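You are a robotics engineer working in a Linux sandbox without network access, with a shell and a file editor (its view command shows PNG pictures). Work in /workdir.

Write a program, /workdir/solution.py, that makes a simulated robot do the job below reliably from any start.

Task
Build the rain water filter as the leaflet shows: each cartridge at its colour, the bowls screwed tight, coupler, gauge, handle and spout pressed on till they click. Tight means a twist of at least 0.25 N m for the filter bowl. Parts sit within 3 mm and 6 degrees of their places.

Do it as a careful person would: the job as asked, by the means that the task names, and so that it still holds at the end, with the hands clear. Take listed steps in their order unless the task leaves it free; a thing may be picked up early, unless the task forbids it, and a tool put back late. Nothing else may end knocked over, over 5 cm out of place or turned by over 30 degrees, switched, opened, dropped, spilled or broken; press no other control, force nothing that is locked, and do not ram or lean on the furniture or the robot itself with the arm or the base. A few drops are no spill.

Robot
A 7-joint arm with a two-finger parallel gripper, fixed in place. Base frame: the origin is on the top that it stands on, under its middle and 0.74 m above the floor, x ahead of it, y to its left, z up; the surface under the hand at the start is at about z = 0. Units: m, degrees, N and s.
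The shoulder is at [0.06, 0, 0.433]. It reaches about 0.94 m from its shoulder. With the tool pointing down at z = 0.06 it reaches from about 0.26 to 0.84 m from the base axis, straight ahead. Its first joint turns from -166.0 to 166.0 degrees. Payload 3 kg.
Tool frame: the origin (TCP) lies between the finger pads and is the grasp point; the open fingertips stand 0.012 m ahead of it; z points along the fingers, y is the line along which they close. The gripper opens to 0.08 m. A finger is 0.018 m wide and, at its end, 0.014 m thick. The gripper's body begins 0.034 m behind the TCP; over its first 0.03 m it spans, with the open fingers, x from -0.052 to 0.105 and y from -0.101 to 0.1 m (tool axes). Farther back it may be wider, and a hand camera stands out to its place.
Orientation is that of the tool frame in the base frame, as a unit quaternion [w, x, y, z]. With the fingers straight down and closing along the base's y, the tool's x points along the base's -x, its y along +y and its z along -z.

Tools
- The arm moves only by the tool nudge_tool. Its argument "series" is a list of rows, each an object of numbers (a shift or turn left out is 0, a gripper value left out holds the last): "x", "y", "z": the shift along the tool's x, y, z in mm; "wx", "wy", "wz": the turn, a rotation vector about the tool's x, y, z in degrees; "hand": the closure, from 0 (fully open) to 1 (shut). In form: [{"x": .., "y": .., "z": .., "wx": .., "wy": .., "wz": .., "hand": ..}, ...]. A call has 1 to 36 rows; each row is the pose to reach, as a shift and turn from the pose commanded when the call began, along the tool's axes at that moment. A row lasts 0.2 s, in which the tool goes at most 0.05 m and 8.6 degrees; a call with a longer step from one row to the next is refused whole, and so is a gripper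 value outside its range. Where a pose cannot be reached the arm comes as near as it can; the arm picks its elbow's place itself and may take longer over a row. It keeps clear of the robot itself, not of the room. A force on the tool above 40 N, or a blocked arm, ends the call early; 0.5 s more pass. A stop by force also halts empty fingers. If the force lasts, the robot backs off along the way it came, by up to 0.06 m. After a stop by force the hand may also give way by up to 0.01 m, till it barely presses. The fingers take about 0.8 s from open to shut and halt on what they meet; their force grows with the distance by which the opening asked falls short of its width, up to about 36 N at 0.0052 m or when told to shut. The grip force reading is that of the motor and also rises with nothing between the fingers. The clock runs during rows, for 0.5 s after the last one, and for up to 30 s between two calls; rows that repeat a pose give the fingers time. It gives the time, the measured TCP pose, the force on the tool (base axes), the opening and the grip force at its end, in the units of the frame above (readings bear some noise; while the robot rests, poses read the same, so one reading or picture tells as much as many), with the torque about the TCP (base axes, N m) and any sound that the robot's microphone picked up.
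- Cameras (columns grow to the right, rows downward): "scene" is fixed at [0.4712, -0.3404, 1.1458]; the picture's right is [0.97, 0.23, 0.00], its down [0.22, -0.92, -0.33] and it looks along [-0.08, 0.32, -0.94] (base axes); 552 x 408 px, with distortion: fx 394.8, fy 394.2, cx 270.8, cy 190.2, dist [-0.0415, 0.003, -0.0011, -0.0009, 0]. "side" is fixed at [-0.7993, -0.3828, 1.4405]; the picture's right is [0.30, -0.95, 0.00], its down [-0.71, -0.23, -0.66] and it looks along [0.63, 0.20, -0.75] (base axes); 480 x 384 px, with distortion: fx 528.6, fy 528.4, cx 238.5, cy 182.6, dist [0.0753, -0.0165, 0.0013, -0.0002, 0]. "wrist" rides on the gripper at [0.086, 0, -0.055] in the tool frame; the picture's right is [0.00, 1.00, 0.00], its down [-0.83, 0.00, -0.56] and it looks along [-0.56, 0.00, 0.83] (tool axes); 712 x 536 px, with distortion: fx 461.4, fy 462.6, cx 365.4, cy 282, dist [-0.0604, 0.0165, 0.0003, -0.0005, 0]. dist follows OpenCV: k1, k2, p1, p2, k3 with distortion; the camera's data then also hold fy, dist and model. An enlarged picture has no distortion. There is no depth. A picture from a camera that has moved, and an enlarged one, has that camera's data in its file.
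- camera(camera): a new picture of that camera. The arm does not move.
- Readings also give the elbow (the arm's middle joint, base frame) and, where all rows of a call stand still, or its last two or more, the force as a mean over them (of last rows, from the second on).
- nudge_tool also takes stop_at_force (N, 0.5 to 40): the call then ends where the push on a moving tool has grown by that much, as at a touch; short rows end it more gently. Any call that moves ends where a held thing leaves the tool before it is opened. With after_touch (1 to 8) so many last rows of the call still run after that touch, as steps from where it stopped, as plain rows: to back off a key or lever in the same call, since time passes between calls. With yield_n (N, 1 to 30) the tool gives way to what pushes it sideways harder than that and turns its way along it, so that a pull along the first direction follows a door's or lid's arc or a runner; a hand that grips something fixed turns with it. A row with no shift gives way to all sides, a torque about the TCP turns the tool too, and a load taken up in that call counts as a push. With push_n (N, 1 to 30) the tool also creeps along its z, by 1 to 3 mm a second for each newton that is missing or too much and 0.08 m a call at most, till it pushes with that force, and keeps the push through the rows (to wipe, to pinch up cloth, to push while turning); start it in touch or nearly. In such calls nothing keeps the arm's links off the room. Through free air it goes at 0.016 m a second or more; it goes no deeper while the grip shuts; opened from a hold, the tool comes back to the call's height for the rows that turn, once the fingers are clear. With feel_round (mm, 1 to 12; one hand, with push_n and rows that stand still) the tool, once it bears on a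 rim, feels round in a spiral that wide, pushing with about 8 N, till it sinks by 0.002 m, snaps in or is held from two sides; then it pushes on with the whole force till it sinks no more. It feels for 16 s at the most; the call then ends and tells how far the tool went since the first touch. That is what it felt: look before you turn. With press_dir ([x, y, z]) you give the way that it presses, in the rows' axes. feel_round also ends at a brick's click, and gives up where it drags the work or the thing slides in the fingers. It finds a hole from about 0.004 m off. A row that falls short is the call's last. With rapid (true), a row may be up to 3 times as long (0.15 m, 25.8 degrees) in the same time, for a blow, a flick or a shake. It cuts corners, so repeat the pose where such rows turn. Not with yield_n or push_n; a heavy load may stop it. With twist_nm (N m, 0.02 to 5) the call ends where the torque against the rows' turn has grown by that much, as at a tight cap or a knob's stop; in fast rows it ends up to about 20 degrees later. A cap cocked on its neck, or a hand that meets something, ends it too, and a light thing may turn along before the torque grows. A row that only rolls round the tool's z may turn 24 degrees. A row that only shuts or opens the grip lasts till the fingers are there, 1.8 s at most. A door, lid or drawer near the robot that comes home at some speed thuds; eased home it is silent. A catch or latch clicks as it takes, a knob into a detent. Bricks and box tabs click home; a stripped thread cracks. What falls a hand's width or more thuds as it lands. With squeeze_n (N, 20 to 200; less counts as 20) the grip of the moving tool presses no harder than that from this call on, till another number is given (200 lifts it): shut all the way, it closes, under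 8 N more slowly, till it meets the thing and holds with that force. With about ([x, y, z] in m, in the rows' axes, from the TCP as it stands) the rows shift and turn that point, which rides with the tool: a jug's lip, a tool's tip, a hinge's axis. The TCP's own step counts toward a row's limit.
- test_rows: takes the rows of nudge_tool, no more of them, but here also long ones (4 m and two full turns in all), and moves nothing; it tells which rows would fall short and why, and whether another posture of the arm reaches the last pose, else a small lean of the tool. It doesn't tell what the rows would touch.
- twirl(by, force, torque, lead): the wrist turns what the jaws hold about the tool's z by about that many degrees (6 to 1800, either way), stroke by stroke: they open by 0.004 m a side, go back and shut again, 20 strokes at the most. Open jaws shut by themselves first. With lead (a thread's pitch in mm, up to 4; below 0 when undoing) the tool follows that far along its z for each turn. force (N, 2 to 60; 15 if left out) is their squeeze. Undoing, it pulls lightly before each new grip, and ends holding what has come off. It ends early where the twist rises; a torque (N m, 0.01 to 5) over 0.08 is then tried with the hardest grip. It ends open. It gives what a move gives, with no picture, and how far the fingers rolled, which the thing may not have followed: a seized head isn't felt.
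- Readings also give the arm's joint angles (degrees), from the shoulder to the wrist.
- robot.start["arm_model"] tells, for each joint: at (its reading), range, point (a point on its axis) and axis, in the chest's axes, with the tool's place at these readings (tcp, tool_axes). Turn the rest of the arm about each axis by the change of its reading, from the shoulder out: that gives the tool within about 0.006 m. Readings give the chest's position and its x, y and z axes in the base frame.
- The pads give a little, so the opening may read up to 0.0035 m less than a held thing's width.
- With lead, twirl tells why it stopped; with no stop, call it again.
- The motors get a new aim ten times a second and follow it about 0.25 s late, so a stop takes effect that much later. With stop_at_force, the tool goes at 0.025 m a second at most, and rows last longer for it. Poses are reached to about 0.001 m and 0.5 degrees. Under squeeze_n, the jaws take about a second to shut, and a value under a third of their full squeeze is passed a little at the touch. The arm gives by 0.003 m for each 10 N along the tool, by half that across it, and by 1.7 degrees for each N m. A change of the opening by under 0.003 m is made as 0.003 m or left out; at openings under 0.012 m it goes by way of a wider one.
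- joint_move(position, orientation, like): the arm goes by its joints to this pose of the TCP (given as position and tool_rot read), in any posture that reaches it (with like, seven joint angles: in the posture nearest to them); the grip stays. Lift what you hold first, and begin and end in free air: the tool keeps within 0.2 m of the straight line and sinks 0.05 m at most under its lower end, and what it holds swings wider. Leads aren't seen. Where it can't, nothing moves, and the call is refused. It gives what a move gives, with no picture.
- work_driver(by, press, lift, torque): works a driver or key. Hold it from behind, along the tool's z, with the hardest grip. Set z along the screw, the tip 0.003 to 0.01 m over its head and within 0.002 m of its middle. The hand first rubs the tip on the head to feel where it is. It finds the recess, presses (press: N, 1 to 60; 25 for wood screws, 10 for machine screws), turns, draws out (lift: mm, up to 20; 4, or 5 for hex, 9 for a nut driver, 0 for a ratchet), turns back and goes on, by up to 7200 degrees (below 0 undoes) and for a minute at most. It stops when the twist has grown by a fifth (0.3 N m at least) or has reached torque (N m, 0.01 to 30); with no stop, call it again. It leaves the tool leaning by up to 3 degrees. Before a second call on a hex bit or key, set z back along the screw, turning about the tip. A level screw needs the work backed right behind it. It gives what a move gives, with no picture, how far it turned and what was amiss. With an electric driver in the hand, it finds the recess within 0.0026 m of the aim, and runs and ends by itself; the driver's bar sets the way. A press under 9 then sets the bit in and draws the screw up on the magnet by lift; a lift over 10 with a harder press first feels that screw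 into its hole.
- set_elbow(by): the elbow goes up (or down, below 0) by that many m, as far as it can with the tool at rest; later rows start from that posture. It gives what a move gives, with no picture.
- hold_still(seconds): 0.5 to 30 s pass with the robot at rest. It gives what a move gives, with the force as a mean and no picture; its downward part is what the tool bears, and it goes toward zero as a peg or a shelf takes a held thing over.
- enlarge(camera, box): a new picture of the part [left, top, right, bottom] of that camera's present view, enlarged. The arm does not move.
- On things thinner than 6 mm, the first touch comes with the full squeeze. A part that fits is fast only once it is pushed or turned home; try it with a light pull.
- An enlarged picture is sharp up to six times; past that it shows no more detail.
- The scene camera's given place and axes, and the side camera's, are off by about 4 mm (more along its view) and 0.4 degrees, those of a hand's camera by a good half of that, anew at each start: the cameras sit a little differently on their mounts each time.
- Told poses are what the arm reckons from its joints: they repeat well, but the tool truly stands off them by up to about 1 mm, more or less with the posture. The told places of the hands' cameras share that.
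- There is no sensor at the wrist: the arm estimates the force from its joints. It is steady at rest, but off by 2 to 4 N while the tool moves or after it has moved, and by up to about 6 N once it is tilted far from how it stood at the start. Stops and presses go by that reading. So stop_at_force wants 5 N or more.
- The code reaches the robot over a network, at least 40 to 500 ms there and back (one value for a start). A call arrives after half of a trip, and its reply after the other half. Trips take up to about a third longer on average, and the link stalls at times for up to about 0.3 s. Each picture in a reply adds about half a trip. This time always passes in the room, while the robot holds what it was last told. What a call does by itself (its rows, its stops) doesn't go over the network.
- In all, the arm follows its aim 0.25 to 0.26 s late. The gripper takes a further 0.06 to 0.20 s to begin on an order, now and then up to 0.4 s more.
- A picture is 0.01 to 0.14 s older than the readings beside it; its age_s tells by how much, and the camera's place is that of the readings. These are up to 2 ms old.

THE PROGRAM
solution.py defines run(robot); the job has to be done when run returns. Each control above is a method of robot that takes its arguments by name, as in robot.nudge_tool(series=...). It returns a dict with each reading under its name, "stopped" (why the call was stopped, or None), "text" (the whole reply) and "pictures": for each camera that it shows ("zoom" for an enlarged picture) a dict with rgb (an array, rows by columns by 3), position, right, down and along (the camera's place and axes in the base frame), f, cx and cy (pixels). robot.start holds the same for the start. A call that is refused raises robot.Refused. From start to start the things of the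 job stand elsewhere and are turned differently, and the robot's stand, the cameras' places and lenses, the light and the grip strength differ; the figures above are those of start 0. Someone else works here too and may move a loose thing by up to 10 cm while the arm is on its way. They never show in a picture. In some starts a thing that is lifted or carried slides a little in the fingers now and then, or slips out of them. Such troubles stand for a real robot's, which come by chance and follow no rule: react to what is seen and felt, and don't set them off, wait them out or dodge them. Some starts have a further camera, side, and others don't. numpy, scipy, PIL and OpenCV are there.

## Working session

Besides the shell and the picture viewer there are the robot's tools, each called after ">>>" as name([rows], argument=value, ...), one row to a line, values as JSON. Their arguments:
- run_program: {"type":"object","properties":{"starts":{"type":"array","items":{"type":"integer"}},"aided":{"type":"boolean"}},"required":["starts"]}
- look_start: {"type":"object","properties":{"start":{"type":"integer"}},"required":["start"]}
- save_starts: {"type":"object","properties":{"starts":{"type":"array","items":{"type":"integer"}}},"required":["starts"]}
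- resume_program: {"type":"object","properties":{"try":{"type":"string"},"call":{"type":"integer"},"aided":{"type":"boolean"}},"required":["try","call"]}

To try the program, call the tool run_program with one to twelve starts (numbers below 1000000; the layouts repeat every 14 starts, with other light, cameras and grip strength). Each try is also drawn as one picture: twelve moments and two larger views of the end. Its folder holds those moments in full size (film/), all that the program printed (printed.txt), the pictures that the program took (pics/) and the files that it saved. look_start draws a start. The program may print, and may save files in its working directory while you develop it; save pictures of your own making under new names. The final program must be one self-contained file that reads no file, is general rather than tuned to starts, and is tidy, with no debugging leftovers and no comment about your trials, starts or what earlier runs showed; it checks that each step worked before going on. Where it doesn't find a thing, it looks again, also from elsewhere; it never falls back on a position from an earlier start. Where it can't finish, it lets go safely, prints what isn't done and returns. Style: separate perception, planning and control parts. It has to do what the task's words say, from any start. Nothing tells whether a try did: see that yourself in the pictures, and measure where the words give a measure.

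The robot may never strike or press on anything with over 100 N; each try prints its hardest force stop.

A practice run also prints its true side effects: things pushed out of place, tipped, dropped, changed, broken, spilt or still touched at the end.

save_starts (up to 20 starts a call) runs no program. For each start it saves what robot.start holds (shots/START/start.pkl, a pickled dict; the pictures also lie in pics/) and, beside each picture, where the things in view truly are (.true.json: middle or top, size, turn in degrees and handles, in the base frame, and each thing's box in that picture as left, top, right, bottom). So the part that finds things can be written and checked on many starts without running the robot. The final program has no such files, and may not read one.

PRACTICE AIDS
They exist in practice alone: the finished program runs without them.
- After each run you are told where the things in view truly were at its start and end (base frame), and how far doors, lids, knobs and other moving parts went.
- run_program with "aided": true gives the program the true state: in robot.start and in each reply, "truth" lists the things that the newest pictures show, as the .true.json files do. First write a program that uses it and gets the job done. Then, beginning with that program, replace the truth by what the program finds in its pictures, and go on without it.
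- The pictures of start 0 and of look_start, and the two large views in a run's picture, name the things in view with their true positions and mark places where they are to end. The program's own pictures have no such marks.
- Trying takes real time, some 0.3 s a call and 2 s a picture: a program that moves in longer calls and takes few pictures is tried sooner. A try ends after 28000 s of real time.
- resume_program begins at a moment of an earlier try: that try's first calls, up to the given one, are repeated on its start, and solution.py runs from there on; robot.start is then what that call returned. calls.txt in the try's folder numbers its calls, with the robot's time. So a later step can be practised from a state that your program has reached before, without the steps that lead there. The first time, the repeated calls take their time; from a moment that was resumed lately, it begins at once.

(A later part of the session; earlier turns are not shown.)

```bash
cd /workdir && sed -n 1,330p src/h_plan.py
```

```text
# ======================================================================================
# Planning: free space, grasps, postures and routes
# ======================================================================================

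class Space:
    """The tops of all things as height maps, grown sideways by a few margins."""

    CELL, CORNER, CELLS = 0.002, np.array([-0.6, -1.2]), (1200, 1000)
    MARGINS = np.array([0.002, 0.004, 0.008, 0.014, 0.024, 0.036])

    def __init__(self, scene, but=()):
        heights = np.zeros(self.CELLS, np.float32)
        if scene.table is not None:  # far beyond the table's edge, anything may stand
            heights[:] = 2.0
            cv2.fillConvexPoly(heights, np.int32(self.cells(scene.table)[::-1]).T, 0.0)
            cv2.circle(heights, self.cells(np.zeros(3))[::-1], int(0.64 / self.CELL), 0.0, -1)
        cv2.circle(heights, self.cells(POLE)[::-1], int(0.05 / self.CELL), 2.0, -1)
        for thing in scene.things:
            if thing not in but:
                points = thing.pose(thing.kind.shape.points(0.0014))
                np.maximum.at(heights, self.cells(points), points[:, 2].astype(np.float32))
        self.maps = []
        for growth in np.diff(self.MARGINS, prepend=0):
            size = 2 * round(growth / self.CELL) + 1
            heights = cv2.dilate(heights, cv2.getStructuringElement(cv2.MORPH_ELLIPSE, (size, size)))
            self.maps.append(heights)

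    def cells(self, points):
        return tuple(np.clip((points[..., axis] - float(self.CORNER[axis])) / self.CELL + 0.5, 0,
                             self.CELLS[1 - axis] - 1).astype(np.int32) for axis in (1, 0))

    def sunk(self, points, level):
        """How deep the deepest of some points (..., n, 3) lies in the things, grown by a margin."""
        return (self.maps[level][self.cells(points)] - points[..., 2]).max(-1)

    def room(self, points, above=1.0):
        """The greatest margin that sets of points (m, n, 3) keep sideways, and a share of it above things."""
        rows, columns = self.cells(points)
        cells, heights = rows * self.CELLS[1] + columns, points[..., 2]
        room, free = np.zeros(len(points)), np.arange(len(points))
        for tops, margin in zip(self.maps, self.MARGINS):
            free = free[(heights[free] - tops.take(cells[free])).min(1) > above * margin]
            room[free] = margin
        return room


def placed(points, R, p):
    """Points (n, 3) at each of many poses: (m, n, 3)."""
    return np.float32(points) @ np.float32(R).transpose(0, 2, 1) + np.float32(p)[:, None]


def stacked(poses):
    return np.array([pose.R for pose in poses]), np.array([pose.p for pose in poses])


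def narrowness(room, least, weight):
    """A cost that grows as the room shrinks, and is infinite below the least."""
    return np.where(room < least, np.inf, weight / np.maximum(room, least) - weight / Space.MARGINS[-1])


class Grasp:
    """A way to hold or touch a part: the tool's pose in the part's frame, and the width between the fingers.

    The slack is how far the fingertips may reach below the tops of things that they are meant to touch at a seat.
    """

    def __init__(self, pose, width, cost=0.0, opening=None, slack=0.0, carries=True, inserts=True):
        self.pose, self.width, self.cost, self.slack, self.carries = pose, width, cost, slack, carries
        self.opening = min(round(0.008 + 1.1 * width, 3), JAW_RANGE) if opening is None else opening
        self.pitch = angle_between(pose.axis, -Z)
        self.inserts = inserts and self.pitch < 91  # whether the fingers stay clear of the seat when the part goes home

    def moved_to(self, pose):
        return Grasp(pose, self.width, self.cost, self.opening, self.slack, inserts=self.inserts)

    def in_line_with(self, other, kind):
        """This grasp, in the frame of that twin of the part in which it is most like another."""
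        return self.moved_to(kind.nearest(self.pose.inverse(), other.pose.inverse()).inverse())


def tips_at(point, pitch):
    """The tool's pose, pitched from straight down, that has the lowest edge of its fingertips at a point."""
    R = turn(Y, 180 + pitch)
    return Pose(point - R @ (-0.009 * np.sign(pitch), 0, FINGER_TIP), R)


# A seal is taken by its wall, so that it stays round, or by its faces if it stands on edge.
# It is pressed down by two fingers astride the boss.
SEAL_GRASPS = [Grasp(tips_at(np.array([0.003 * np.sign(pitch), side * 0.027, 0]), pitch), 0.0046, abs(pitch) / 15,
                     slack=0.022, inserts=abs(pitch) < 20)
               for side in (-1, 1) for pitch in (0, -15, 15, -30, 30, -45, 45)]
SEAL_GRASPS += [Grasp(Pose((0.0274, 0, 0.00225), R).ahead(-0.004), 0.0045, 1.0 + abs(swing) / 100, inserts=False)
                for side in (-1, 1) for swing in range(-60, 61, 30)
                for R in [turn(Z, swing) @ np.column_stack([-side * Y, side * Z, -X])]]
SEAL_PRESSES = [Grasp(tips_at(0.0045 * Z, pitch), 0.052, opening=0.052, slack=0.022, carries=False)
                for pitch in range(-45, 46, 15)]
BOWL_TURNS = [Grasp(Pose(0.113 * Z, turn(Y, 180 + pitch)), 0.0586, abs(pitch) / 20, opening=0.068, carries=False)
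              for pitch in range(-45, 46, 15)]
PUSHES = [Grasp(tips_at(0 * Z, pitch), 0.0, opening=0.0, slack=0.0001, carries=False) for pitch in range(-60, 61, 15)]
PICK_SLACK = 0.003
BACK_OFF = 0.04  # how far the hand draws back from a part that it would catch on its way up
RAKE_ABOVE, RAKE_BELOW = 0.006, 0.012  # the coupler's mouth, from the top of a part, as it comes and as it draws
RAKE_PLAY = 0.004  # how far the part lags behind in the coupler's bore


def pinches(kind, start, end, width, R):
    """(cost, pose) for the tool axes R, with a grip's line between the pads and the hand clear of the part."""
    line = np.linspace(start, end, 15) / 1000
    length, found = np.linalg.norm(line[-1] - line[0]), []
    tips = fingers(round(width + 1.5)).points(0.003) @ R.T
    tips, hand = np.concatenate([tips, tips - 0.0012 * Z]), HAND.points(0.008) @ R.T
    for back in (0.0, 0.003, 0.006, 0.010):
        x, _, z = np.moveaxis((line - line[:, None]) @ R + back * Z, -1, 0)
        pinched = length * ((np.abs(x) < 0.008) & (z > -0.005) & (z < FINGER_TIP)).mean(1)
        costs = 1 - pinched / min(length, 0.016) + 20 * np.linalg.norm(line - line.mean(0), axis=1) + 25 * back
        for index in np.argsort(costs)[:15 if length < 0.015 else 8]:
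            pose = Pose(line[index], R).ahead(-back)
            if (pinched[index] >= min(0.006, 0.6 * length) and kind.shape.distance(tips + pose.p).min() > 0.0003
                    and kind.shape.distance(hand + pose.p).min() > 0.003):
                found.append((costs[index] + 4.0 * (kind is SPOUT and foot_hidden(kind, pose, width)), pose))
                break
    return found


def foot_hidden(kind, tool, width):
    """Whether the hand's camera would see next to nothing of the lower end of a part that is held from a pose."""
    points, normals, _ = kind.shape.surface(0.004)
    camera = tool @ CAMERA
    points = points[(points[:, 2] < 0.045) & (((camera.p - points) * normals).sum(1) > 0)]
    seen = (np.abs(unit(points - camera.p) @ camera.R[:, 1]) < 0.47) & ~kind.shape.hides(points, camera.p)
    back = tool.inverse()
    return (seen & ~fingers(round(width)).hides(back(points), back(camera.p))).sum() < 0.4 * len(points) - 1


@functools.cache
def grasps(kind):
    """The grasps of a part: its grips at every pitch at which the hand stays clear of it."""
    if kind is SEAL:
        return SEAL_GRASPS
    found = []
    for (start, end, width, closings, grip_cost), pitch in itertools.product(GRIPS[kind], range(-165, 181, 15)):
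        for closing in closings[:1 if kind.round else None]:
            for cost, pose in pinches(kind, start, end, width, turn(Z, closing) @ turn(Y, 180 + pitch)):
                too_low = pose(fingers(round(width)).corners)[:, 2].min() < kind.stem - 0.001
                poses = [Pose(R=turn(Z, other - closing)) @ pose for other in (closings if kind.round else [closing])]
                found += [Grasp(pose, width / 1000, grip_cost + cost, inserts=not too_low) for pose in poses]
    return found


def sag(kind):
    """How far a part may slide down in the fingers while it is carried."""
    return min(0.5 * kind.shape.size, 0.035)


def open_hand(gap):
    return np.concatenate([fingers(round(1000 * gap)).points(0.003), HAND.points(0.008)])


def catches(points, shape, pose):
    """Whether any of some points would meet a body on their way straight up."""
    corners = pose(shape.corners)
    low, high = corners.min(0) - 0.002, corners.max(0) + 0.002
    points = points[(points[:, :2] > low[:2]).all(1) & (points < high).all(1)]
    lifts = np.arange(0.004, high[2] - points[:, 2].min(initial=high[2]), 0.004)
    return any(shape.distance(pose.inverse()(points + Z * lift)).min() < 0.0015 for lift in lifts)


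def swivelled(kind, pose):
    """A pose, turned about its axis by the least that keeps the part off the arm's foot."""
    poses = (pose @ Pose(R=turn(Z, angle)) for angle in sorted(range(-45, 46, 5), key=abs))
    return next((other for other in poses
                 if np.linalg.norm(other(kind.shape.points(0.004)) - FOOT, axis=1).min() > FOOT_RADIUS + 0.007), pose)


class Station:
    """A tool pose among the things, with ways down to it from a posture in free air.

    The empty hand comes by way of the pose aside, a hand that holds the part by way of the pose above.
    The work is what the tool does there: further poses that it goes through.
    """

    def __init__(self, grasp, pose, back=0.0, rise=0.0, work=()):
        self.grasp, self.pose, self.back, self.rise, self.work = grasp, pose, back, rise, list(work)
        self.tool = pose @ grasp.pose
        self.aside, self.above = self.tool.ahead(-back), self.tool.shifted(Z * rise)
        self.top = self.aside.shifted(Z * rise)
        self.posture, self.cost = None, np.inf

    def at(self, pose, grasp=None):
        """The same station for the part at another pose."""
        station = Station(grasp or self.grasp, pose, self.back, self.rise)
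        station.posture = self.posture
        return station


class Transfer:
    """One pick and one place of a part with the same grasp."""

    def __init__(self, pick, place):
        self.pick, self.place = pick, place
        self.cost = pick.grasp.cost + pick.cost + place.cost


class Options:
    """The tool poses of some grasps (rows) at some poses of a part (columns), with their costs as far as known.

    The moves are those that the tool is to make from there, as transforms of the base frame.
    """

    def __init__(self, planner, some_grasps, poses, wanted=True, moves=(), slack=np.inf):
        self.planner, self.grasps, self.poses, self.moves = planner, some_grasps, poses, moves
        (grasp_R, grasp_p), (part_R, part_p) = stacked([grasp.pose for grasp in some_grasps]), stacked(poses)
        self.R, self.p = part_R @ grasp_R[:, None], np.einsum("pij,gj->gpi", part_R, grasp_p) + part_p
        openings = np.array([grasp.opening for grasp in some_grasps])
        self.hand_costs = np.zeros(self.p.shape[:2]) + np.where(wanted, 0.0, np.inf).reshape(-1, 1)
        slack = min(some_grasps[0].slack, slack)
        for move, opening in itertools.product([Pose(), *moves], np.unique(openings)):
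            some = (openings == opening)[:, None] & (self.hand_costs < np.inf)
            costs = planner.hand_costs(move.R @ self.R[some], move(self.p[some]), opening, slack)
            self.hand_costs[some] = np.maximum(self.hand_costs[some], costs)
        self.costs, self.stations = self.hand_costs.copy(), {}

    def best(self, row):
        """The cheapest station of a grasp if that is settled; else one more of them is worked out."""
        cell = row, self.costs[row].argmin()
        if cell in self.stations:
            return self.stations[cell]
        station = self.stations[cell] = self.planner.station(self.grasps[row], self.poses[cell[1]], self.moves)
        alike = ((self.R * self.R[cell]).sum((2, 3)) > 2.9) & (np.linalg.norm(self.p - self.p[cell], axis=-1) < 0.03)
        self.costs[alike] = np.maximum(self.costs, self.hand_costs + 0.9 * min(station.cost, 4.0))[alike]
        station.cost += self.hand_costs[cell]
        for known, other in self.stations.items():
            self.costs[known] = other.cost
        return None


def cheapest(options, limit=14.0):
    """The stations, one from each set of options, that share a grasp and cost the least; or None."""
    own = np.array([grasp.cost for grasp in options[0].grasps])
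    for _ in range(150):
        totals = own + sum(some.costs.min(1) for some in options)
        if totals.min() > limit:
            break
        stations = list(itertools.takewhile(bool, (some.best(totals.argmin()) for some in options)))
        if len(stations) == len(options):
            return stations
    return None


class Planner:
    """Chooses grasps, postures and routes in the scene as it is now. The part in question is no obstacle."""

    def __init__(self, arm, scene, part=None, shunned=(), ignored=()):
        self.arm, self.scene, self.part, self.space = arm, scene, part, Space(scene, (part, *ignored))
        self.shunned = shunned  # postures that have failed
        self.random = scene.random
        self.free_air = 0.15 if scene.of(SPOUT) else 0.2  # no thing in an unknown place is this high
        ball = unit(np.array([v for v in itertools.product((-1, -0.4, 0, 0.4, 1), repeat=3) if max(map(abs, v)) == 1]))
        self.ball = ball[ball[:, 2] < 0.1][::2]

    def arm_room(self, q, tool_points):
        """The room that the links keep from the things, and the wrist and points on the tool from the robot itself."""
        origins, rotations = self.arm.frames(q)
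        middles = np.stack([origins[:, link] + rotations[:, link] @ np.array(middle) / 1000
                            for link, middle, _ in ARM_BALLS], 1)
        radii = np.array([radius for _, _, radius in ARM_BALLS]) / 1000
        room = self.space.room((middles[:, :, None] + radii[:, None, None] * self.ball).reshape(len(q), -1, 3))
        points = np.float32(np.hstack([placed(tool_points, rotations[:, -1], origins[:, -1]), middles[:, WRIST_BALLS]]))
        radii = np.concatenate([np.zeros(len(tool_points)), radii[WRIST_BALLS]])
        room = np.minimum(room, (np.linalg.norm(points - FOOT, axis=-1) - radii).min(1) - FOOT_RADIUS)
        shoulder, axle = origins[:, 0], 0.07 * rotations[:, 1, :, 2]
        for start, end, radius in ((shoulder - 0.25 * Z, shoulder, 0.06), (shoulder - axle, shoulder + axle, 0.058),
                                   (shoulder, origins[:, 2], 0.06)):
            arms, span = points - np.float32(start[:, None]), np.float32(end - start)[:, None]
            share = np.clip((arms * span).sum(-1, keepdims=True) / (span * span).sum(-1, keepdims=True), 0, 1)
            gaps = np.linalg.norm(arms - share * span, axis=-1) - radii
            room = np.minimum(room, gaps.min(1) - radius - SELF_MARGIN)
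        return room

    def posture_costs(self, q):
        """Low for an upright elbow, a plain wrist, and joints well inside their ranges."""
        margin = self.arm.margin(q)
        straight_wrist = np.maximum(1 - np.abs(q[:, 5]) / 20, 0) * np.abs(np.sin(np.radians(q[:, 4])))
        costs = ((np.abs(q[:, 2]) + np.abs(q[:, 4])) / 150 + np.maximum(12 - margin, 0) ** 2 / 60 + straight_wrist
                 + np.maximum(50 - q[:, 3], 0) ** 2 / 200 + np.maximum(-45 - q[:, 1], 0) / 20)
        for failed in self.shunned:
            costs += 2 * np.maximum(1 - np.abs(q - failed).max(1) / 40, 0)
        return np.where(margin > 2.5, costs, np.inf)

    def hand_costs(self, R, p, gap, slack=0.0):
        """What tilt and narrowness cost at tool poses; infinite where the hand does not fit."""
        tilt = np.degrees(np.arccos(np.clip(-R[:, 2, 2], -1, 1)))
        costs = 1.2 * (1 + R[:, 2, 2]) + 0.006 * tilt + 3 * np.abs(R[:, 2, 1])
        wrist = np.linalg.norm(p - R[:, :, 2] * self.arm.FLANGE.p[2] - self.arm.shoulder, axis=1)
        costs[(R[:, 2, 2] > 0.1) | (np.abs(R[:, 2, 1]) > 0.55) | (wrist > 0.8)] = np.inf
        jaws = fingers(round(1000 * gap))
        for points, lift, above, least, weight in ((HAND.points(0.04), 0.0, 0.7, 0.004, 0.0),
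                                                   (jaws.points(0.004), slack, 0.0, 0.002, 0.005),
                                                   (HAND.points(0.008), 0.0, 0.7, 0.004, 0.005)):
            some = np.flatnonzero(costs < np.inf)
            for chunk in np.array_split(some, 1 + len(some) // 200):
                room = self.space.room(placed(points, R[chunk], p[chunk] + lift * Z), above)
                costs[chunk] += narrowness(room, least, weight)
        return costs

    def best_posture(self, way, extra=lambda q: 0.0, carried=np.zeros((0, 3)), by_feel=False):
        """The posture at the first of some tool poses from which the arm follows them best, and its cost.

        For work by feel, the arm should feel well on the later part of the way.
        """
        first = self.arm.postures(way[0], 4.0)
        costs = self.posture_costs(first)
        first = q = first[costs < np.inf]
        costs, traced = costs[costs < np.inf], [q]
        for pose in [pose for start, end in zip(way, way[1:]) for pose in start.line_to(end, 0.04, 12)]:
            q, there = self.arm.follow(q, pose)
            smooth = np.abs(q - traced[-1]).max(1) < 30
            costs = np.where(there & smooth, np.maximum(costs, self.posture_costs(q)), np.inf)
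            traced.append(q)
        costs = costs + extra(first)
        if by_feel and len(q):
            costs += np.max([np.maximum(self.arm.numbness(q) - 23, 0) for q in traced[len(traced) // 3::2]], 0) / 4
        some = np.argsort(costs)[:min(24, np.isfinite(costs).sum())]
        if len(some) == 0:
            return None, np.inf
        room = self.arm_room(np.array(traced)[:, some].reshape(-1, 7), np.concatenate([HAND.points(0.04), carried]))
        costs = costs[some] + narrowness(room.reshape(-1, len(some)).min(0), 0.004, 0.008)
        return first[some[costs.argmin()]], costs.min()

    def station(self, grasp, pose, moves=()):
```

```bash
cd /workdir && sed -n 330,601p src/h_plan.py
```

```text
    def station(self, grasp, pose, moves=()):
        """The station for a grasp of the part at a pose; its cost is infinite if there is no way to it."""
        shape, tool = self.part.kind.shape, pose @ grasp.pose
        work = [move @ tool for move in moves]
        carried = np.concatenate([fingers(round(1000 * grasp.opening)).corners,
                                  grasp.pose.inverse()(shape.points(shape.size / 2))])
        for back in (0.0, BACK_OFF) if len(self.arm.postures(tool, 4.0)) else ():
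            aside, part = tool.ahead(-back)(open_hand(grasp.opening)), pose(shape.points(0.008))
            lowest = aside[:, 2].min()
            if not grasp.slack and (self.space.sunk(aside, 0) > 0 or catches(aside, shape, pose)):
                continue
            beneath = self.space.maps[2][self.space.cells(part)].max() if grasp.carries else 0.0
            least = max(0.05, 0.025 + part[:, 2].max() - lowest, 0.025 + beneath - part[:, 2].min())
            ample = max(least + grasp.carries * sag(self.part.kind), self.free_air - lowest, 0.08)
            for rise, cost in ((ample, 0.0), (least, 0.4)):
                station = Station(grasp, pose, back, min(rise, 0.17), work)
                way = [station.top, station.aside, tool] + (work or [station.above, station.top] * (back > 0))
                station.posture, station.cost = self.best_posture(way, lambda q: cost, carried, bool(work))
                if station.cost < np.inf:
                    return station
        return Station(grasp, pose)

    def reach(self, some_grasps, poses, moves=()):
        """The cheapest station of one of some grasps at one of some poses of the part, or None."""
        stations = cheapest([Options(self, some_grasps, poses, moves=moves)])
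        return stations and stations[0]

    def transfer(self, start, goals, inserting=False, limit=14.0, moves=()):
        """The cheapest transfer of the part from a pose to one of some poses, or None."""
        some = [grasp for grasp in grasps(self.part.kind) if grasp.inserts or not inserting]
        picks = Options(self, some, self.part.kind.alike(start), slack=PICK_SLACK)
        stations = cheapest([picks, Options(self, some, goals, picks.costs.min(1) < np.inf, moves)], limit)
        return stations and Transfer(*stations)

    def free_spots(self, count=3):
        """Places on the table, within easy reach, with the most room about them."""
        taken = np.uint8(self.space.maps[0] < 0.001)
        outside = np.zeros_like(taken)
        cv2.fillConvexPoly(outside, np.int32(self.space.cells(self.scene.table)[::-1]).T, 1)
        room = cv2.distanceTransform(taken & outside, cv2.DIST_L2, 5)[::5, ::5] * Space.CELL
        spots = np.dstack([*np.indices(room.shape)[::-1] * 5 * Space.CELL + Space.CORNER[:, None, None], 0 * room])
        reach = np.linalg.norm((spots - self.arm.shoulder)[..., :2], axis=-1)
        merit = np.minimum(room, 0.13) - 0.5 * np.abs(reach - 0.5)
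        merit -= 0.05 * np.linalg.norm(spots - self.part.centre, axis=-1) + (room < self.part.kind.shape.size + 0.01)
        chosen = []
        while len(chosen) < count and merit.max() > -0.5:
            chosen.append(spots.reshape(-1, 3)[merit.argmax()])
            merit[np.linalg.norm(spots - chosen[-1], axis=-1) < 0.12] = -1.0
        return chosen

    def resting(self, rest, spot):
        """The poses in which the part has a certain rest at a spot on the table."""
        kind = self.part.kind
        centred = rest.shifted(-rest.R @ kind.shape.centre * (1, 1, 0))
        poses = [Pose(spot, turn(Z, yaw)) @ centred for yaw in range(0, 360, 20)]
        if kind.round and rest.axis[2] < 0.99:
            return [pose @ twin for pose in poses[::2] for twin in kind.twins[::6]]
        return poses

    def parkings(self):
        """Sets of poses in which the part can be left, in its own hole or at free spots; the upright ones first."""
        kind, spots = self.part.kind, self.free_spots()
        if kind in self.scene.sockets:
            yield [[self.scene.sockets[kind] @ Pose(R=turn(Z, yaw)) for yaw in range(0, 360, 20)]]
        for rest in sorted(kind.rests + kind.tipping, key=lambda rest: -rest.axis[2]):
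            if spots:
                yield [self.resting(rest, spot) for spot in spots]

    def next_transfer(self, seat, start=None):
        """The transfer to make now, and the cost of all: to the seat, or to a place that leads there."""
        kind, start = self.part.kind, start or self.part.pose
        best = self.transfer(start, kind.alike(seat), True)
        limit = best.cost if best else 24.0
        for parking in self.parkings() if limit > 4.5 else ():
            gain = parking[0][0].axis[2] - start.axis[2]
            for poses in parking if limit > 4.5 and gain > -0.1 else ():
                first = self.transfer(start, poses, limit=limit - 2.5)
                if first:
                    then = self.transfer(first.place.pose, kind.alike(seat), True)
                    back = not then and self.transfer(seat, poses, True)
                    other = back and self.transfer(start, kind.alike(back.place.pose))
                    first, then = (other, back) if other else (first, then)
                    cost = first.cost + 1.5 + (then.cost if then else 8.0)
                    if cost < limit and (then or gain > 0.1):
                        best, limit = first, cost
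                    break
        return best, limit

    def out_of_the_way(self, point, limit):
        """The cheapest transfer that leaves the part farther from a point, as upright as may be; or None."""
        def distance(pose):
            return np.linalg.norm((pose(self.part.kind.shape.centre) - point)[:2])

        for parking in self.parkings():
            least = max(distance(self.part.pose), max(map(distance, parking[0])) - 0.025) + 0.01
            poses = [pose for pose in parking[0] if distance(pose) > least]
            transfer = poses and self.transfer(self.part.pose, poses, limit=limit)
            if transfer:
                return transfer
        return None

    def put_down(self, grasp):
        """A station at which the held part can be left, as upright as may be. At worst it is left to tip over."""
        held = self.part.kind.on_level(self.part.pose.R)
        for poses in itertools.chain(*self.parkings(), (self.resting(held, spot) for spot in self.free_spots())):
            station = self.reach([grasp], poses)
            if station:
                return station
        return None

    def screwing(self, pose):
        """A station from which the hand turns a bowl clockwise, by as long a stroke as there is room for."""
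        best = None
        for stroke in (150, 105, 75, 45, 30):
            moves = [Pose().turned(turn(Z, -angle), pose.p) for angle in range(15, stroke + 1, 15)]
            station = self.reach(BOWL_TURNS, BOWL.alike(pose), moves)
            if station:
                station.cost += station.grasp.cost + 90 / stroke
                best = station if best is None or station.cost < best.cost else best
        return best

    def pushing(self, seat=None):
        """A station from which the shut fingers push the part into the open; with a seat, so that it can go there."""
        def cost(way):
            rooms = [self.space.room((points + way + lift * Z)[None], 0.0)[0] for lift in (0.04, 0.002)]
            return np.linalg.norm(way) / 4 + self.random.normal(0, 0.002) - sum(rooms)

        start, centre = self.part.pose, self.part.centre
        points = start(self.part.kind.shape.points(0.003))
        core, low, top = points - 0.004 * unit(points - centre) + 0.002 * Z, points[:, 2].min(), points[:, 2].max()
        ways = [length * heading(angle) for length in (0.035, 0.07, 0.11) for angle in range(0, 360, 15)]
        farthest = max(np.linalg.norm(centre - self.arm.shoulder) - 0.01, 0.8)
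        ways = [way for way in ways if self.scene.on_table((centre + way)[None], -0.05)[0]
                and np.linalg.norm(centre + way - self.arm.shoulder) < farthest
                and self.space.sunk(core + steps(0 * Z, way, 0.006)[1:, None], 0).max() < 0.001]
        tried = 0
        for way in sorted(ways, key=cost):
            along, station = unit(way), None
            moves = list(map(Pose, steps(0 * Z, way + 0.009 * along, 0.015)[1:]))
            for height in steps(low + 0.002, max(top - 0.005, low + 0.002), 0.007):
                behind = centre + along * (((points[points[:, 2] > height - 0.002] - centre) @ along).min() - 0.02)
                poses = [Pose([*behind[:2], height], turn(Z, bearing(way) + yaw)) for yaw in range(0, 360, 15)]
                station = station or self.reach(PUSHES, poses, moves)
            if station and station.cost < 7:
                if seat is None or self.next_transfer(seat, start.shifted(way))[0]:
                    return station
                tried += 1
                if tried == 8:
                    break
        return None

    def ways_out(self):
        """Ways on which the part, caged in the coupler, can be drawn to open places; one passage after another."""
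        half = 140
        points = self.part.centre * (1, 1, 0) + np.dstack([*np.mgrid[-half:half + 1, -half:half + 1] * Space.CELL,
                                                           np.zeros((2 * half + 1,) * 2)])
        tops = self.space.maps[0][self.space.cells(points)]
        low, middle, high = (ndimage.distance_transform_edt(tops < height).ravel() * Space.CELL
                             for height in (0.003, 0.009, 0.05))
        index, points = np.arange(tops.size).reshape(tops.shape), points.reshape(-1, 3)
        pairs = np.hstack([[index[1:-1, 1:-1].ravel(), np.roll(index, step, (0, 1))[1:-1, 1:-1].ravel()]
                           for step in ((0, 1), (1, 0), (1, 1), (1, -1))])
        room = np.minimum(low - 0.008, middle - 0.018)
        weight = np.where(room < -0.006, 1e4, 1 + 0.12 / np.maximum(room + 0.007, 0.001) ** 0.5 * np.exp(-room / 0.008))
        at_end = 8 * (np.maximum(0.09 - high, 0) + np.maximum(0.015 - room, 0)
                      + np.maximum(0.22 - np.linalg.norm((points - self.arm.shoulder)[:, :2], axis=1), 0))
        for _ in range(3):
            lengths = np.linalg.norm(np.subtract(*points[pairs]), axis=1) * weight[pairs].mean(0)
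            costs, before = dijkstra(coo_matrix((lengths, pairs), (room.size,) * 2), False, room.size // 2, True)
            costs += at_end
            for _ in range(4):
                if costs.min() > 4.0:
                    return
                way = [costs.argmin()]
                costs[np.linalg.norm(points - points[way[0]], axis=1) < 0.03] = np.inf
                while before[way[-1]] >= 0:
                    way.append(before[way[-1]])
                corners = cv2.approxPolyDP(np.float32(points[way[::-1], :2]), 0.002, False)[:, 0]
                yield [np.append(corner - corners[0], 0.0) for corner in corners[1:]]
            weight[np.linalg.norm(points - points[way[-min(18, len(way))]], axis=1) < 0.025] = 1e4

    def raking(self, seat, rake):
        """A transfer of the coupler, with work that cages the part in its bore and draws it to where the hand fits.

        The coupler comes down at the end of the way out, and goes back along that till it is over the part.
        """
        kind, start = self.part.kind, self.part.pose
        points = start(kind.shape.points(0.002))
        over = Pose(points[points[:, 2] > points[:, 2].max() - 0.002].mean(0) + Z * RAKE_ABOVE)
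        for_part, for_rake = (Planner(self.arm, self.scene, one, self.shunned, [other])
                              for one, other in ((self.part, rake), (rake, self.part)))
        for limit, way in itertools.product((4.5, 10.0), for_part.ways_out()):
            if way and for_part.next_transfer(seat, start.shifted(way[-1]))[1] < limit:
                way = way[:-1] + [way[-1] + RAKE_PLAY * unit(way[-1] - ([0 * Z] + way)[-2])]
                back = [shift - way[-1] for a, b in zip([0 * Z] + way, way) for shift in steps(a, b, 0.03)[:-1]]
                shifts = back[::-1] + [shift - Z * (RAKE_ABOVE + RAKE_BELOW) for shift in back + [0 * Z]]
                entries = rake.kind.alike(over.shifted(way[-1]))
                transfer = for_rake.transfer(rake.pose, entries, True, moves=list(map(Pose, shifts)))
                if transfer:
                    return transfer
        return None

    def viewpoint(self, point, distance, q, carried, seen_from=()):
        """A posture in free air from which the camera sees a point at a distance, and not from near earlier eyes."""
        R = np.array([turn(Z, yaw) @ turn(Y, 180 + pitch) for yaw in range(0, 360, 15) for pitch in range(-45, 16, 15)])
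        eyes = point - R @ CAMERA.axis * distance
        p = eyes - R @ CAMERA.p
        sight = point + (eyes - point)[:, None] * np.linspace(0.02 / distance, 1, 40)[:, None]
        costs = 0.5 * self.hand_costs(R, p, JAW_RANGE) + 3.0 * (self.space.sunk(sight, 1) > 0)
        hand = placed(carried, R, p)
        costs[(hand[..., 2].min(1) < self.free_air) | (self.space.room(hand) < 0.024)] = np.inf
        for earlier in seen_from:
            costs += 3 * np.maximum((R @ CAMERA.R[:, 0]) @ earlier.R[:, 0] - 0.2, 0)
        best = (None, 12.0)
        for index in np.argsort(costs)[:60]:
            if costs[index] < best[1]:
                way = [Pose(p[index], R[index])]
                posture, cost = self.best_posture(way, lambda other: np.abs(other - q).max(1) / 200)
                best = min(best, (posture, cost + costs[index]), key=lambda pair: pair[1])
        return best[0]

    def room_on_way(self, q, carried):
        """The room of the arm, the hand and what it carries (points in the tool's frame), and their lowest height."""
        origins, rotations = self.arm.frames(q)
        points = placed(carried, rotations[:, -1], origins[:, -1])
        return np.minimum(self.space.room(points), self.arm_room(q, carried[::7])), points[..., 2].min(1)

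    def route(self, start, goal, carried, direct=True):
        """Postures that lead to a goal through free air, or None: two trees grow from its ends till they meet."""
        ends = np.array([start, goal])
        end_room, end_height = self.room_on_way(ends, carried)
        dearest = max(5.0, 1.3 * self.posture_costs(ends).max())

        def free(a, b):
            q = np.linspace(a, b, 2 + int(np.abs(b - a).max() / 3))[1:]
            away = np.abs(q[:, None] - ends).max(2)
            room, height = self.room_on_way(q, carried)
            return ((room >= np.minimum((0.6 * end_room + 0.0007 * np.maximum(away - 6, 0)).min(1), 0.024)).all()
                    and (height >= np.minimum((end_height - 0.01 + 0.002 * away).min(1), self.free_air)).all()
                    and self.posture_costs(q).max() <= dearest)

        def grow(tree, target, strides):
            way = min(tree, key=lambda way: np.linalg.norm(way[-1] - target))
            for _ in range(strides):
                step = (target - way[-1]) / max(np.linalg.norm(target - way[-1]) / self.random.uniform(8, 50), 1.0)
                if not step.any() or not free(way[-1], way[-1] + step):
                    break
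                way = way + [way[-1] + step]
                tree.append(way)
            return way

        if direct and free(start, goal):
            return [goal]
        trees = [[ends[0]]], [[ends[1]]]
        for attempt in range(600):
            target = ends[0] + (ends[1] - ends[0]) * np.clip(self.random.uniform(-0.5, 1.5), 0, 1)
            target[1:4] += (np.array([5, 0, 100]) - target[1:4]) * self.random.random()
            own = grow(trees[attempt % 2], target + self.random.normal(size=7) * (5 + attempt / 10), 3)
            other = grow(trees[1 - attempt % 2], own[-1], 20)
            if np.allclose(own[-1], other[-1]):
                way, stops = (own + other[-2::-1])[::-1 if attempt % 2 else 1], [0]
                while stops[-1] < len(way) - 1:
                    last = len(way) - 1 if direct or len(stops) > 1 else len(way) // 2
                    stops.append(next((index for index in range(last, stops[-1] + 1, -1)
                                       if free(way[stops[-1]], way[index])), stops[-1] + 1))
                return [way[index] for index in stops[1:]]
        return None


@functools.cache
def hand_points():
    return np.concatenate([HAND.points(0.015), fingers(80).points(0.012), fingers(20).points(0.012)])
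```

```bash
cd /workdir && cat src/g_scene.py
```

```text
def brightness(view, points):
    """The log brightness of those points that a view shows."""
    rows, columns, _ = view.cells(view.project(points[view.visible(points)]))
    return np.log(view.rgb[rows, columns].mean(-1) + 8.0)


def dial_turned(view, pose, screens=()):
    """The gauge's pose, turned about its axis so that the coloured arcs of its dial lie as a view shows them."""
    def features(tints):
        slope = ndimage.gaussian_filter1d(tints, 4, axis=-2, order=1, mode="wrap")
        return np.concatenate([tints - tints.mean(-2, keepdims=True), 30 * slope], -1) * (1, 2, 1, 2)

    drawn = np.zeros((360, 2))
    for start, end, tint in DIAL_ARCS:
        drawn[np.arange(start, end)] = tint
    ring = np.array([DIAL_RADIUS * heading(angle + 0.5) + DIAL_HEIGHT * Z for angle in range(360)])
    shown = ndimage.minimum_filter1d(view.visible(pose(ring), screens), 15, mode="wrap")
    if shown.mean() < 0.5 or unit(view.pose.p - pose.p) @ pose.axis < 0.25:
        return pose
    shifts = np.array([(x, y, 0) for x, y in itertools.product(steps(-0.0015, 0.0015, 0.0005), repeat=2)])
    pixels = view.project(pose(ring + shifts[:, None])).astype(np.float32)
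    seen = features(cv2.remap(view.tints(), pixels, None, cv2.INTER_LINEAR)) * shown[:, None]
    turned = np.array([np.roll(features(drawn), angle, 0) * shown[:, None] for angle in range(360)])
    seen, turned = seen.reshape(len(shifts), -1), unit(turned.reshape(360, -1))
    likeness = unit(seen) @ turned.T
    merit = likeness * np.linalg.norm(seen, axis=1, keepdims=True)
    best = np.unravel_index(merit.argmax(), merit.shape)
    return pose @ Pose(R=turn(Z, best[1])) if likeness[best] > 0.55 else pose


def fit_held_bowl(view, pose, tool):
    """Where a bowl sits in the fingers. What shows through its glass misleads, so a great shift needs strong proof."""
    eye = pose.inverse()(view.pose.p)
    shape = BOWL_END_ON if np.hypot(*eye[:2]) < 0.04 and eye[2] > 0.14 else BOWL.shape
    fits = {EdgeFitter([view], shape, pose, doubt((slide, 0.0005, slide), (0.4, swing, 0.4)), tool).run(2000): handicap
            for slide, swing, handicap in ((0.0015, 2, 0.0), (0.003, 5, 0.02), (0.008, 15, 0.15))}
    return max(fits, key=lambda fit: fit.support - fits[fit])


def fit_held(view, part, tool):
    """Where a part sits in the fingers: it may have slid along the pads, mostly lengthwise, and turned between them."""
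    def fit_about(pose, slide, swing, tries):
        return EdgeFitter([view], shape, pose, doubt((slide, 0.0005, slide), (twist, swing, twist)), tool).run(tries)

    def evidence(fit):
        """The edges that are met, less those that are not. Edges across the part tell the most about a slide."""
        sighting = Sighting(view, shape, fit.pose, (), 0.0003)
        across = np.minimum(np.abs(unit(sighting.slope) @ fit.pose.axis) / 0.4, 1) ** 2
        return (1 + 1.5 * across) @ (sighting.trust(0.0) - 0.35), len(across)

    if part.kind is BOWL:
        return fit_held_bowl(view, part.pose, tool)
    shape, twist = part.kind.shape, 0.7 if part.kind.round else 2.5
    low, high = shape.bounds[:, 2] - part.pose.inverse()(tool.p)[2]
    fits = [fit_about(part.pose, 0.0015, 2.0, 500), fit_about(part.pose, 0.006, 10.0, 4000)]
    fits += [fit_about(part.pose.ahead(-slid), 0.002, 3.0, 500)
             for slid in steps(-0.048, 0.048, 0.006) if low - 0.004 < slid < high + 0.008 and abs(slid) > 0.004]
    sums, counts = np.array([evidence(fit) for fit in fits]).T
    merits = sums / (counts.max() + 6) + 0.4 * np.array([fit.support for fit in fits])
    fit = fit_about(fits[merits.argmax()].pose, 0.003, 5.0, 1500) if merits.max() > merits[0] + 0.055 else fits[0]
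    return Fit(dial_turned(view, fit.pose), fit.support) if part.kind is GAUGE else fit


class Scene:
    """What is known of the table and of the things on it."""

    FURNITURE = {MANIFOLD: DECK, HOLDER: HOLDER_TOP, RACK: 0.01, BOARD: 0.002}
    PLAIN_TO_SEE, SURE, LIKELY = 0.62, 0.5, 0.38  # shares of edges that are met

    def __init__(self):
        self.things, self.table = [Thing(STAND, Pose(), fixed=True)], None
        self.lost_at, self.mishaps = [], 0  # where parts have been lost, and how many in all
        self.sockets = {}  # for a kind of part, its hole in the block of fittings
        self.random = np.random.default_rng(0)

    def of(self, kind):
        return [thing for thing in self.things if thing.kind is kind]

    @property
    def manifold(self):
        return self.of(MANIFOLD)[0]

    def missing(self):
        return [kind for kind, count in PARTS.items() if len(self.of(kind)) < count]

    def lose(self, part, place):
        self.things = [thing for thing in self.things if thing is not part]
        self.lost_at.append(place)
        self.mishaps += 1

    def with_things(self, more):
        scene = copy.copy(self)
        scene.things = self.things + more
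        return scene

    def covers(self, views, but=()):
        return [Cover(view, [thing for thing in self.things if thing not in but], self.table) for view in views]

    def screens(self, point, but=()):
        """The bodies that may hide something at a point."""
        return [thing.body for thing in self.things if thing not in but
                and np.linalg.norm(thing.centre - point) < thing.kind.shape.size + 0.15]

    def on_table(self, points, slack):
        """Which points lie over the table, clear of its edge and near enough to matter."""
        local = (points - self.table.mean(0)) @ unit(self.table[[1, 3]] - self.table[0]).T
        return (np.abs(local) < TABLE_TOP[2, :2] - 0.01 + slack).all(1) & (np.hypot(*points.T[:2]) < 1.1)

    def level(self, points):
        """The height of the top that things at these points would rest on."""
        heights = np.zeros(len(points))
        for kind, top in ((RACK, RACK_TOP), (HOLDER, HOLDER_TOP), (MANIFOLD, DECK)):
            for thing in self.of(kind):
                heights[(np.abs(thing.pose.inverse()(points)) < kind.shape.bounds[1])[:, :2].all(1)] = top
        return heights

    def holes(self, kind):
        """The upright poses that the block of fittings and the manifold offer a part."""
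        places = [holder.pose @ Pose((HOLDER_PITCH * x, HOLDER_PITCH * y, HOLDER_TOP - kind.stem))
                  for holder in self.of(HOLDER) for x, y in itertools.product((-1, 0, 1), repeat=2)]
        if self.mishaps and self.manifold.fixed:
            places += [(self.manifold.pose @ seat.pose).shifted(Z * height) for step in LEAFLET for seat in step
                       for height in steps(0, seat.depth, 0.009) if seat.kind is kind]
        return [place @ Pose(R=turn(Z, yaw)) for place in places for yaw in range(0, 1 if kind.round else 360, 15)]

    def find_furniture(self, views):
        """Finds the table and the big things, and brings the views into line with them."""
        if self.table is None:
            self.table = Plan(self.covers(views), 0.0).table_corners()
        self.things = [thing for thing in self.things if thing.fixed or thing.kind in PARTS]
        for kind, height in self.FURNITURE.items():
            if not self.of(kind):
                score, pose = Plan(self.covers(views), height).match(kind)
                spread = doubt(np.array([0.025, 0.025, 0]) * kind.shape.size, (0, 0, 2))
                fit = max((EdgeFitter(views, kind.shape, pose @ Pose(R=turn(Z, yaw)), spread).run(800)
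                           for yaw in (0, 180)), key=lambda fit: fit.support)
                if score > 0.3 and fit.support > 0.25:
                    self.things.append(Thing(kind, fit.pose))
        fit_mount(views, [thing for thing in self.things if thing.kind in self.FURNITURE], doubt(0, (0.01, 0.2, 0.2)))
        return all(map(self.of, self.FURNITURE))

    def candidates(self, views, kind, allowed, known=(), keep=12, leaning=False):
        """Fits of a kind that the views suggest, the best first. Known things are those that are looked for anew."""
        seeds = self.holes(kind) + [thing.pose for thing in known]
        seeds = [pose for pose in seeds if allowed(pose(kind.shape.centre)[None], 0.0)[0]]
        search = PaintSearch(kind, self.covers(views, known), self.random)
        found = search.run(kind.rests, allowed, self.level, seeds, keep)
        poses = [pose for score, pose in found if score > 0.25]
        for centre in [pose(kind.shape.centre) for pose in poses if kind is PLUG]:
            if all(pose.axis[2] < 0.99 or np.linalg.norm(pose(kind.shape.centre) - centre) > 0.01 for pose in poses):
                poses.append(search.polish(Pose([*centre[:2], *self.level(centre[None])]))[1])
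        fits = [self.fit_resting(views, kind, pose, known) for pose in poses]
        if leaning and all(fit.support < self.PLAIN_TO_SEE for fit in fits):
            found = found[:3] + search.run(kind.leanings, allowed, self.level, [], 5, 6000)[:3]
            fits += [self.fit_leaning(views, kind, pose, known)
                     for pose in [thing.pose for thing in known] + [pose for score, pose in found if score > 0.15]]
        return sorted((fit for fit in fits if fit.support > self.LIKELY), key=lambda fit: -(
            fit.support + 0.5 * search.score(fit.pose)[0] + 0.1 * (fit.pose.axis[2] > 0.99 or kind.leans(fit.pose))))

    def settled(self, kind, pose):
        """A pose, brought to rest on the top beneath it or in a hole of that, if it nearly does."""
        over = pose(kind.shape.points(kind.shape.size / 20))[:, 2].min() - self.level(pose(kind.shape.centre)[None])[0]
        over = min(over, over + kind.stem, key=abs)
        return pose.shifted(-Z * over) if abs(over) < 0.004 else pose

    def fit_resting(self, views, kind, pose, known=(), tries=200):
        """A fit near a pose. A rest of the part stays one, and a pose that is askew in a hole keeps its depth."""
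        if kind.leans(pose) and kind.stem and pose.axis[2] > 0.99:
            pose, spread = self.settled(kind, pose), doubt((0.002, 0.002, 0.0003), 3)
        elif kind.leans(pose):
            spread = doubt(0.002, 3)
        else:
            pose = self.settled(kind, pose)
            turns = (0.5, 0.5, 4) if abs(pose.axis[2]) < 0.99 else (0, 0, 4 * (not kind.round))
            spread = doubt((0.002, 0.002, 0.0003), turns)
        return EdgeFitter(views, kind.shape, pose, spread, screens=self.screens(pose.p, known)).run(tries)

    def fit_leaning(self, views, kind, pose, known=()):
        """A fit, about a pose, of a part that may lean on something. Its freedom counts against it."""
        frame = Pose(pose(kind.shape.centre), axes_about(pose(kind.shape.centre) - views[-1].pose.p))
        spread = doubt((0.0025, 0.0025, 0.008), 12)
        fit = EdgeFitter(views, kind.shape, pose, spread, frame, self.screens(pose.p, known)).run(6000)
        sunk = fit.pose(kind.shape.points(kind.shape.size / 20))[:, 2].min() < -0.004
        return Fit(fit.pose, fit.support - 0.12 if kind.leans(fit.pose) and not sunk else 0.0)

    def overlaps(self, kind, pose, but=()):
        points = pose(kind.shape.points(kind.shape.size / 6))
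        return any((shape.distance(other.inverse()(points)) < -0.003).mean() > 0.03 or
                   (shape is kind.shape and np.linalg.norm(other(shape.centre) - pose(shape.centre)) < 0.02)
                   for shape, other in self.screens(pose.p, but) if shape is not HOLDER.shape)

    def find_parts(self, views):
        """Adds the missing parts that the views show: first the plain cases, then the doubtful ones."""
        for least, leaning in ((self.SURE, False), (self.SURE, False), (self.LIKELY, False), (self.SURE, True)):
            for kind in self.missing():
                for fit in self.candidates(views, kind, self.on_table, leaning=leaning):
                    if kind in self.missing() and fit.support > least and not self.overlaps(kind, fit.pose):
                        part = Thing(kind, fit.pose)
                        part.doubtful = (fit.support < self.SURE + 0.05 or kind is CARTRIDGE or leaning
                                         or sum(self.shows(view, part) for view in views) < 2)
                        self.things.append(part)
                        self.study(views, part)

    def note_socket(self, part):
        """Remembers the hole in which the gauge or the spout stands: they do not stand well anywhere else."""
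        if part.kind in (GAUGE, SPOUT) and part.pose.axis[2] > 0.99 and part.pose.p[2] < HOLDER_TOP - 0.008:
            if self.level(part.pose.p[None])[0] == HOLDER_TOP:
                self.sockets[part.kind] = Pose(part.pose.p)

    def study(self, views, thing):
        """Notes what a part's shape does not tell: a cartridge's shade, and how the gauge's dial is turned."""
        self.note_socket(thing)
        if thing.kind is CARTRIDGE:
            thing.shade = self.shade(views, thing)
        if thing.kind is GAUGE:
            for view in sorted(views, key=lambda view: -view.pixel_size(thing.centre)):
                thing.pose = dial_turned(view, thing.pose, self.screens(thing.centre, [thing]))

    def shows(self, view, thing):
        """Whether most of a thing would be in a view."""
        points = thing.pose(thing.kind.shape.points(thing.kind.shape.size / 4))
        return view.visible(points, self.screens(thing.centre, [thing])).mean() > 0.5

    def in_sight(self, camera, thing):
        """Whether a thing lies near the middle of the picture of a camera at a pose."""
        return angle_between(camera.axis, thing.centre - camera.p) < 24

    def find_again(self, views, part, thorough):
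        """The pose of a part near where it was, or None. A thorough look also tries other ways for it to lie."""
        def near(points, slack):
            return np.linalg.norm(points - centre, axis=1) < 0.03 + slack

        kind, centre = part.kind, part.centre
        fit = self.fit_resting(views, kind, part.pose, [part])
        if thorough or fit.support < self.SURE:
            fits = [other for other in self.candidates(views, kind, near, [part], keep=6, leaning=True)
                    if not self.overlaps(kind, other.pose, [part])]
            if fits and fits[0].support > fit.support + (0.2 if fit.support > self.PLAIN_TO_SEE else 0.05):
                fit = fits[0]
        if fit.support < self.LIKELY:
            return None
        if kind is GAUGE:
            pose = Pose(fit.pose.p, turn_onto(part.pose.axis, fit.pose.axis) @ part.pose.R)
            return dial_turned(views[-1], pose, self.screens(centre, [part]))
        return kind.nearest(fit.pose, part.pose) if kind.round else fit.pose

    def confirm(self, view, part):
        """Keeps or drops a doubtful part by a near view of its place."""
        if self.shows(view, part):
            pose, part.doubtful = self.find_again([view], part, True), False
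            if pose is None:
                self.things.remove(part)
            else:
                part.pose = pose
                self.study([view], part)

    def refresh(self, views):
        """Drops the loose parts that the views show to be gone, and adds those that they show anew."""
        for thing in [thing for thing in self.things if thing.kind in PARTS and not thing.fixed]:
            showing = [view for view in views if self.shows(view, thing)]
            if showing and self.fit_resting(showing, thing.kind, thing.pose, [thing]).support < 0.3:
                self.things.remove(thing)
        self.find_parts(views)

    def calibrate(self, near, far):
        """The camera's mount, from near views of the furniture; all views and the furniture are set right with it."""
        mount, furniture = Pose(), [thing for thing in self.things if thing.kind in self.FURNITURE]
        for view in near + far:
            view.adjust(mount, view.cast)
        self.manifold.pose = EdgeFitter(near, *self.manifold.body, doubt((0.004, 0.004, 0), (0, 0, 0.7))).run().pose
        mount = fit_mount(near, [self.manifold], doubt(0.003, 0.4))
        for view in near + far:
            view.adjust(mount, view.cast)
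        for thing in furniture:
            if thing is not self.manifold:
                thing.pose = EdgeFitter(near + far, *thing.body, doubt((0.004, 0.004, 0), (0, 0, 1.5))).run().pose
        self.manifold.fixed = True
        return mount

    def correction(self, views, thing, point, held=None):
        """The small move that takes a fixed thing, about a point, to where near views show it."""
        spread = doubt((0.001, 0.001, 0.0005), 0.15 if thing.kind is MANIFOLD else (0.7, 0.7, 0))
        screens = [other.body for other in self.things
                   if other not in (thing, held) and other.fixed and other.kind in PARTS]
        fit = EdgeFitter(views, *thing.body, spread, Pose(point), screens).run(400)
        return fit.pose @ thing.pose.inverse() if fit.support > 0.25 else Pose()

    def height_at(self, view, part, place, depth):
        """How far above its place a view shows a part to sit, or None if it is not there."""
        place = self.correction([view], self.manifold, place.p) @ place
        screens = [(shape, pose.shifted(-0.0015 * Z)) for shape, pose in self.screens(place.p, [part])]
        spread = doubt((0.0005, 0.0005, 0.002), (1.0, 1.0, 0 if part.kind.round else 3))
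        guesses = [place.shifted(Z * height) for height in steps(0, depth, 0.006)]
        fits = [EdgeFitter([view], part.kind.shape, guess, spread, screens=screens, least_seen=0.25).run(300)
                for guess in guesses]
        heights = [float((fit.pose(part.kind.shape.centre) - place(part.kind.shape.centre))[2]) for fit in fits]
        support, height = max(((fit.support, height) for fit, height in zip(fits, heights)),
                              key=lambda pair: pair[0] - 4 * abs(pair[1]))
        return height if support > self.LIKELY else None

    def shade(self, views, thing):
        """How bright the side of a cartridge is, against the table about it."""
        points, normals, _ = thing.kind.shape.surface(0.004)
        side = normals[:, :2] @ np.ones(2) != 0
        side &= (points * normals).sum(1) > 0.015
        points, normals = thing.pose(points[side]), normals[side] @ thing.pose.R.T
        shades = []
        for view in views:
            own = brightness(view, points[(unit(view.pose.p - points) * normals).sum(1) > 0.15])
            table = np.log(view.rgb[view.paints[TABLE] > 150].mean(-1) + 8.0)
            if len(own) and len(table):
                shades += list(own - np.median(table))
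        return np.median(shades) if shades else 0.0

    def label_shades(self, views):
        """How bright the colour label at each boss is, against the deck beside it."""
        patch = np.array([(x, y, DECK) for x in steps(-0.016, 0.016, 0.004) for y in (-0.002, 0.0, 0.002)])
        shades = []
        for x in BOSS_X:
            pairs = [[brightness(view, self.manifold.pose(patch + (x + shift, LABEL_Y, 0))) for shift in (0, 0.047)]
                     for view in views]
            shades.append(np.median([np.median(label) - np.median(deck)
                                     for label, deck in pairs if len(label) and len(deck)]))
        return shades
```

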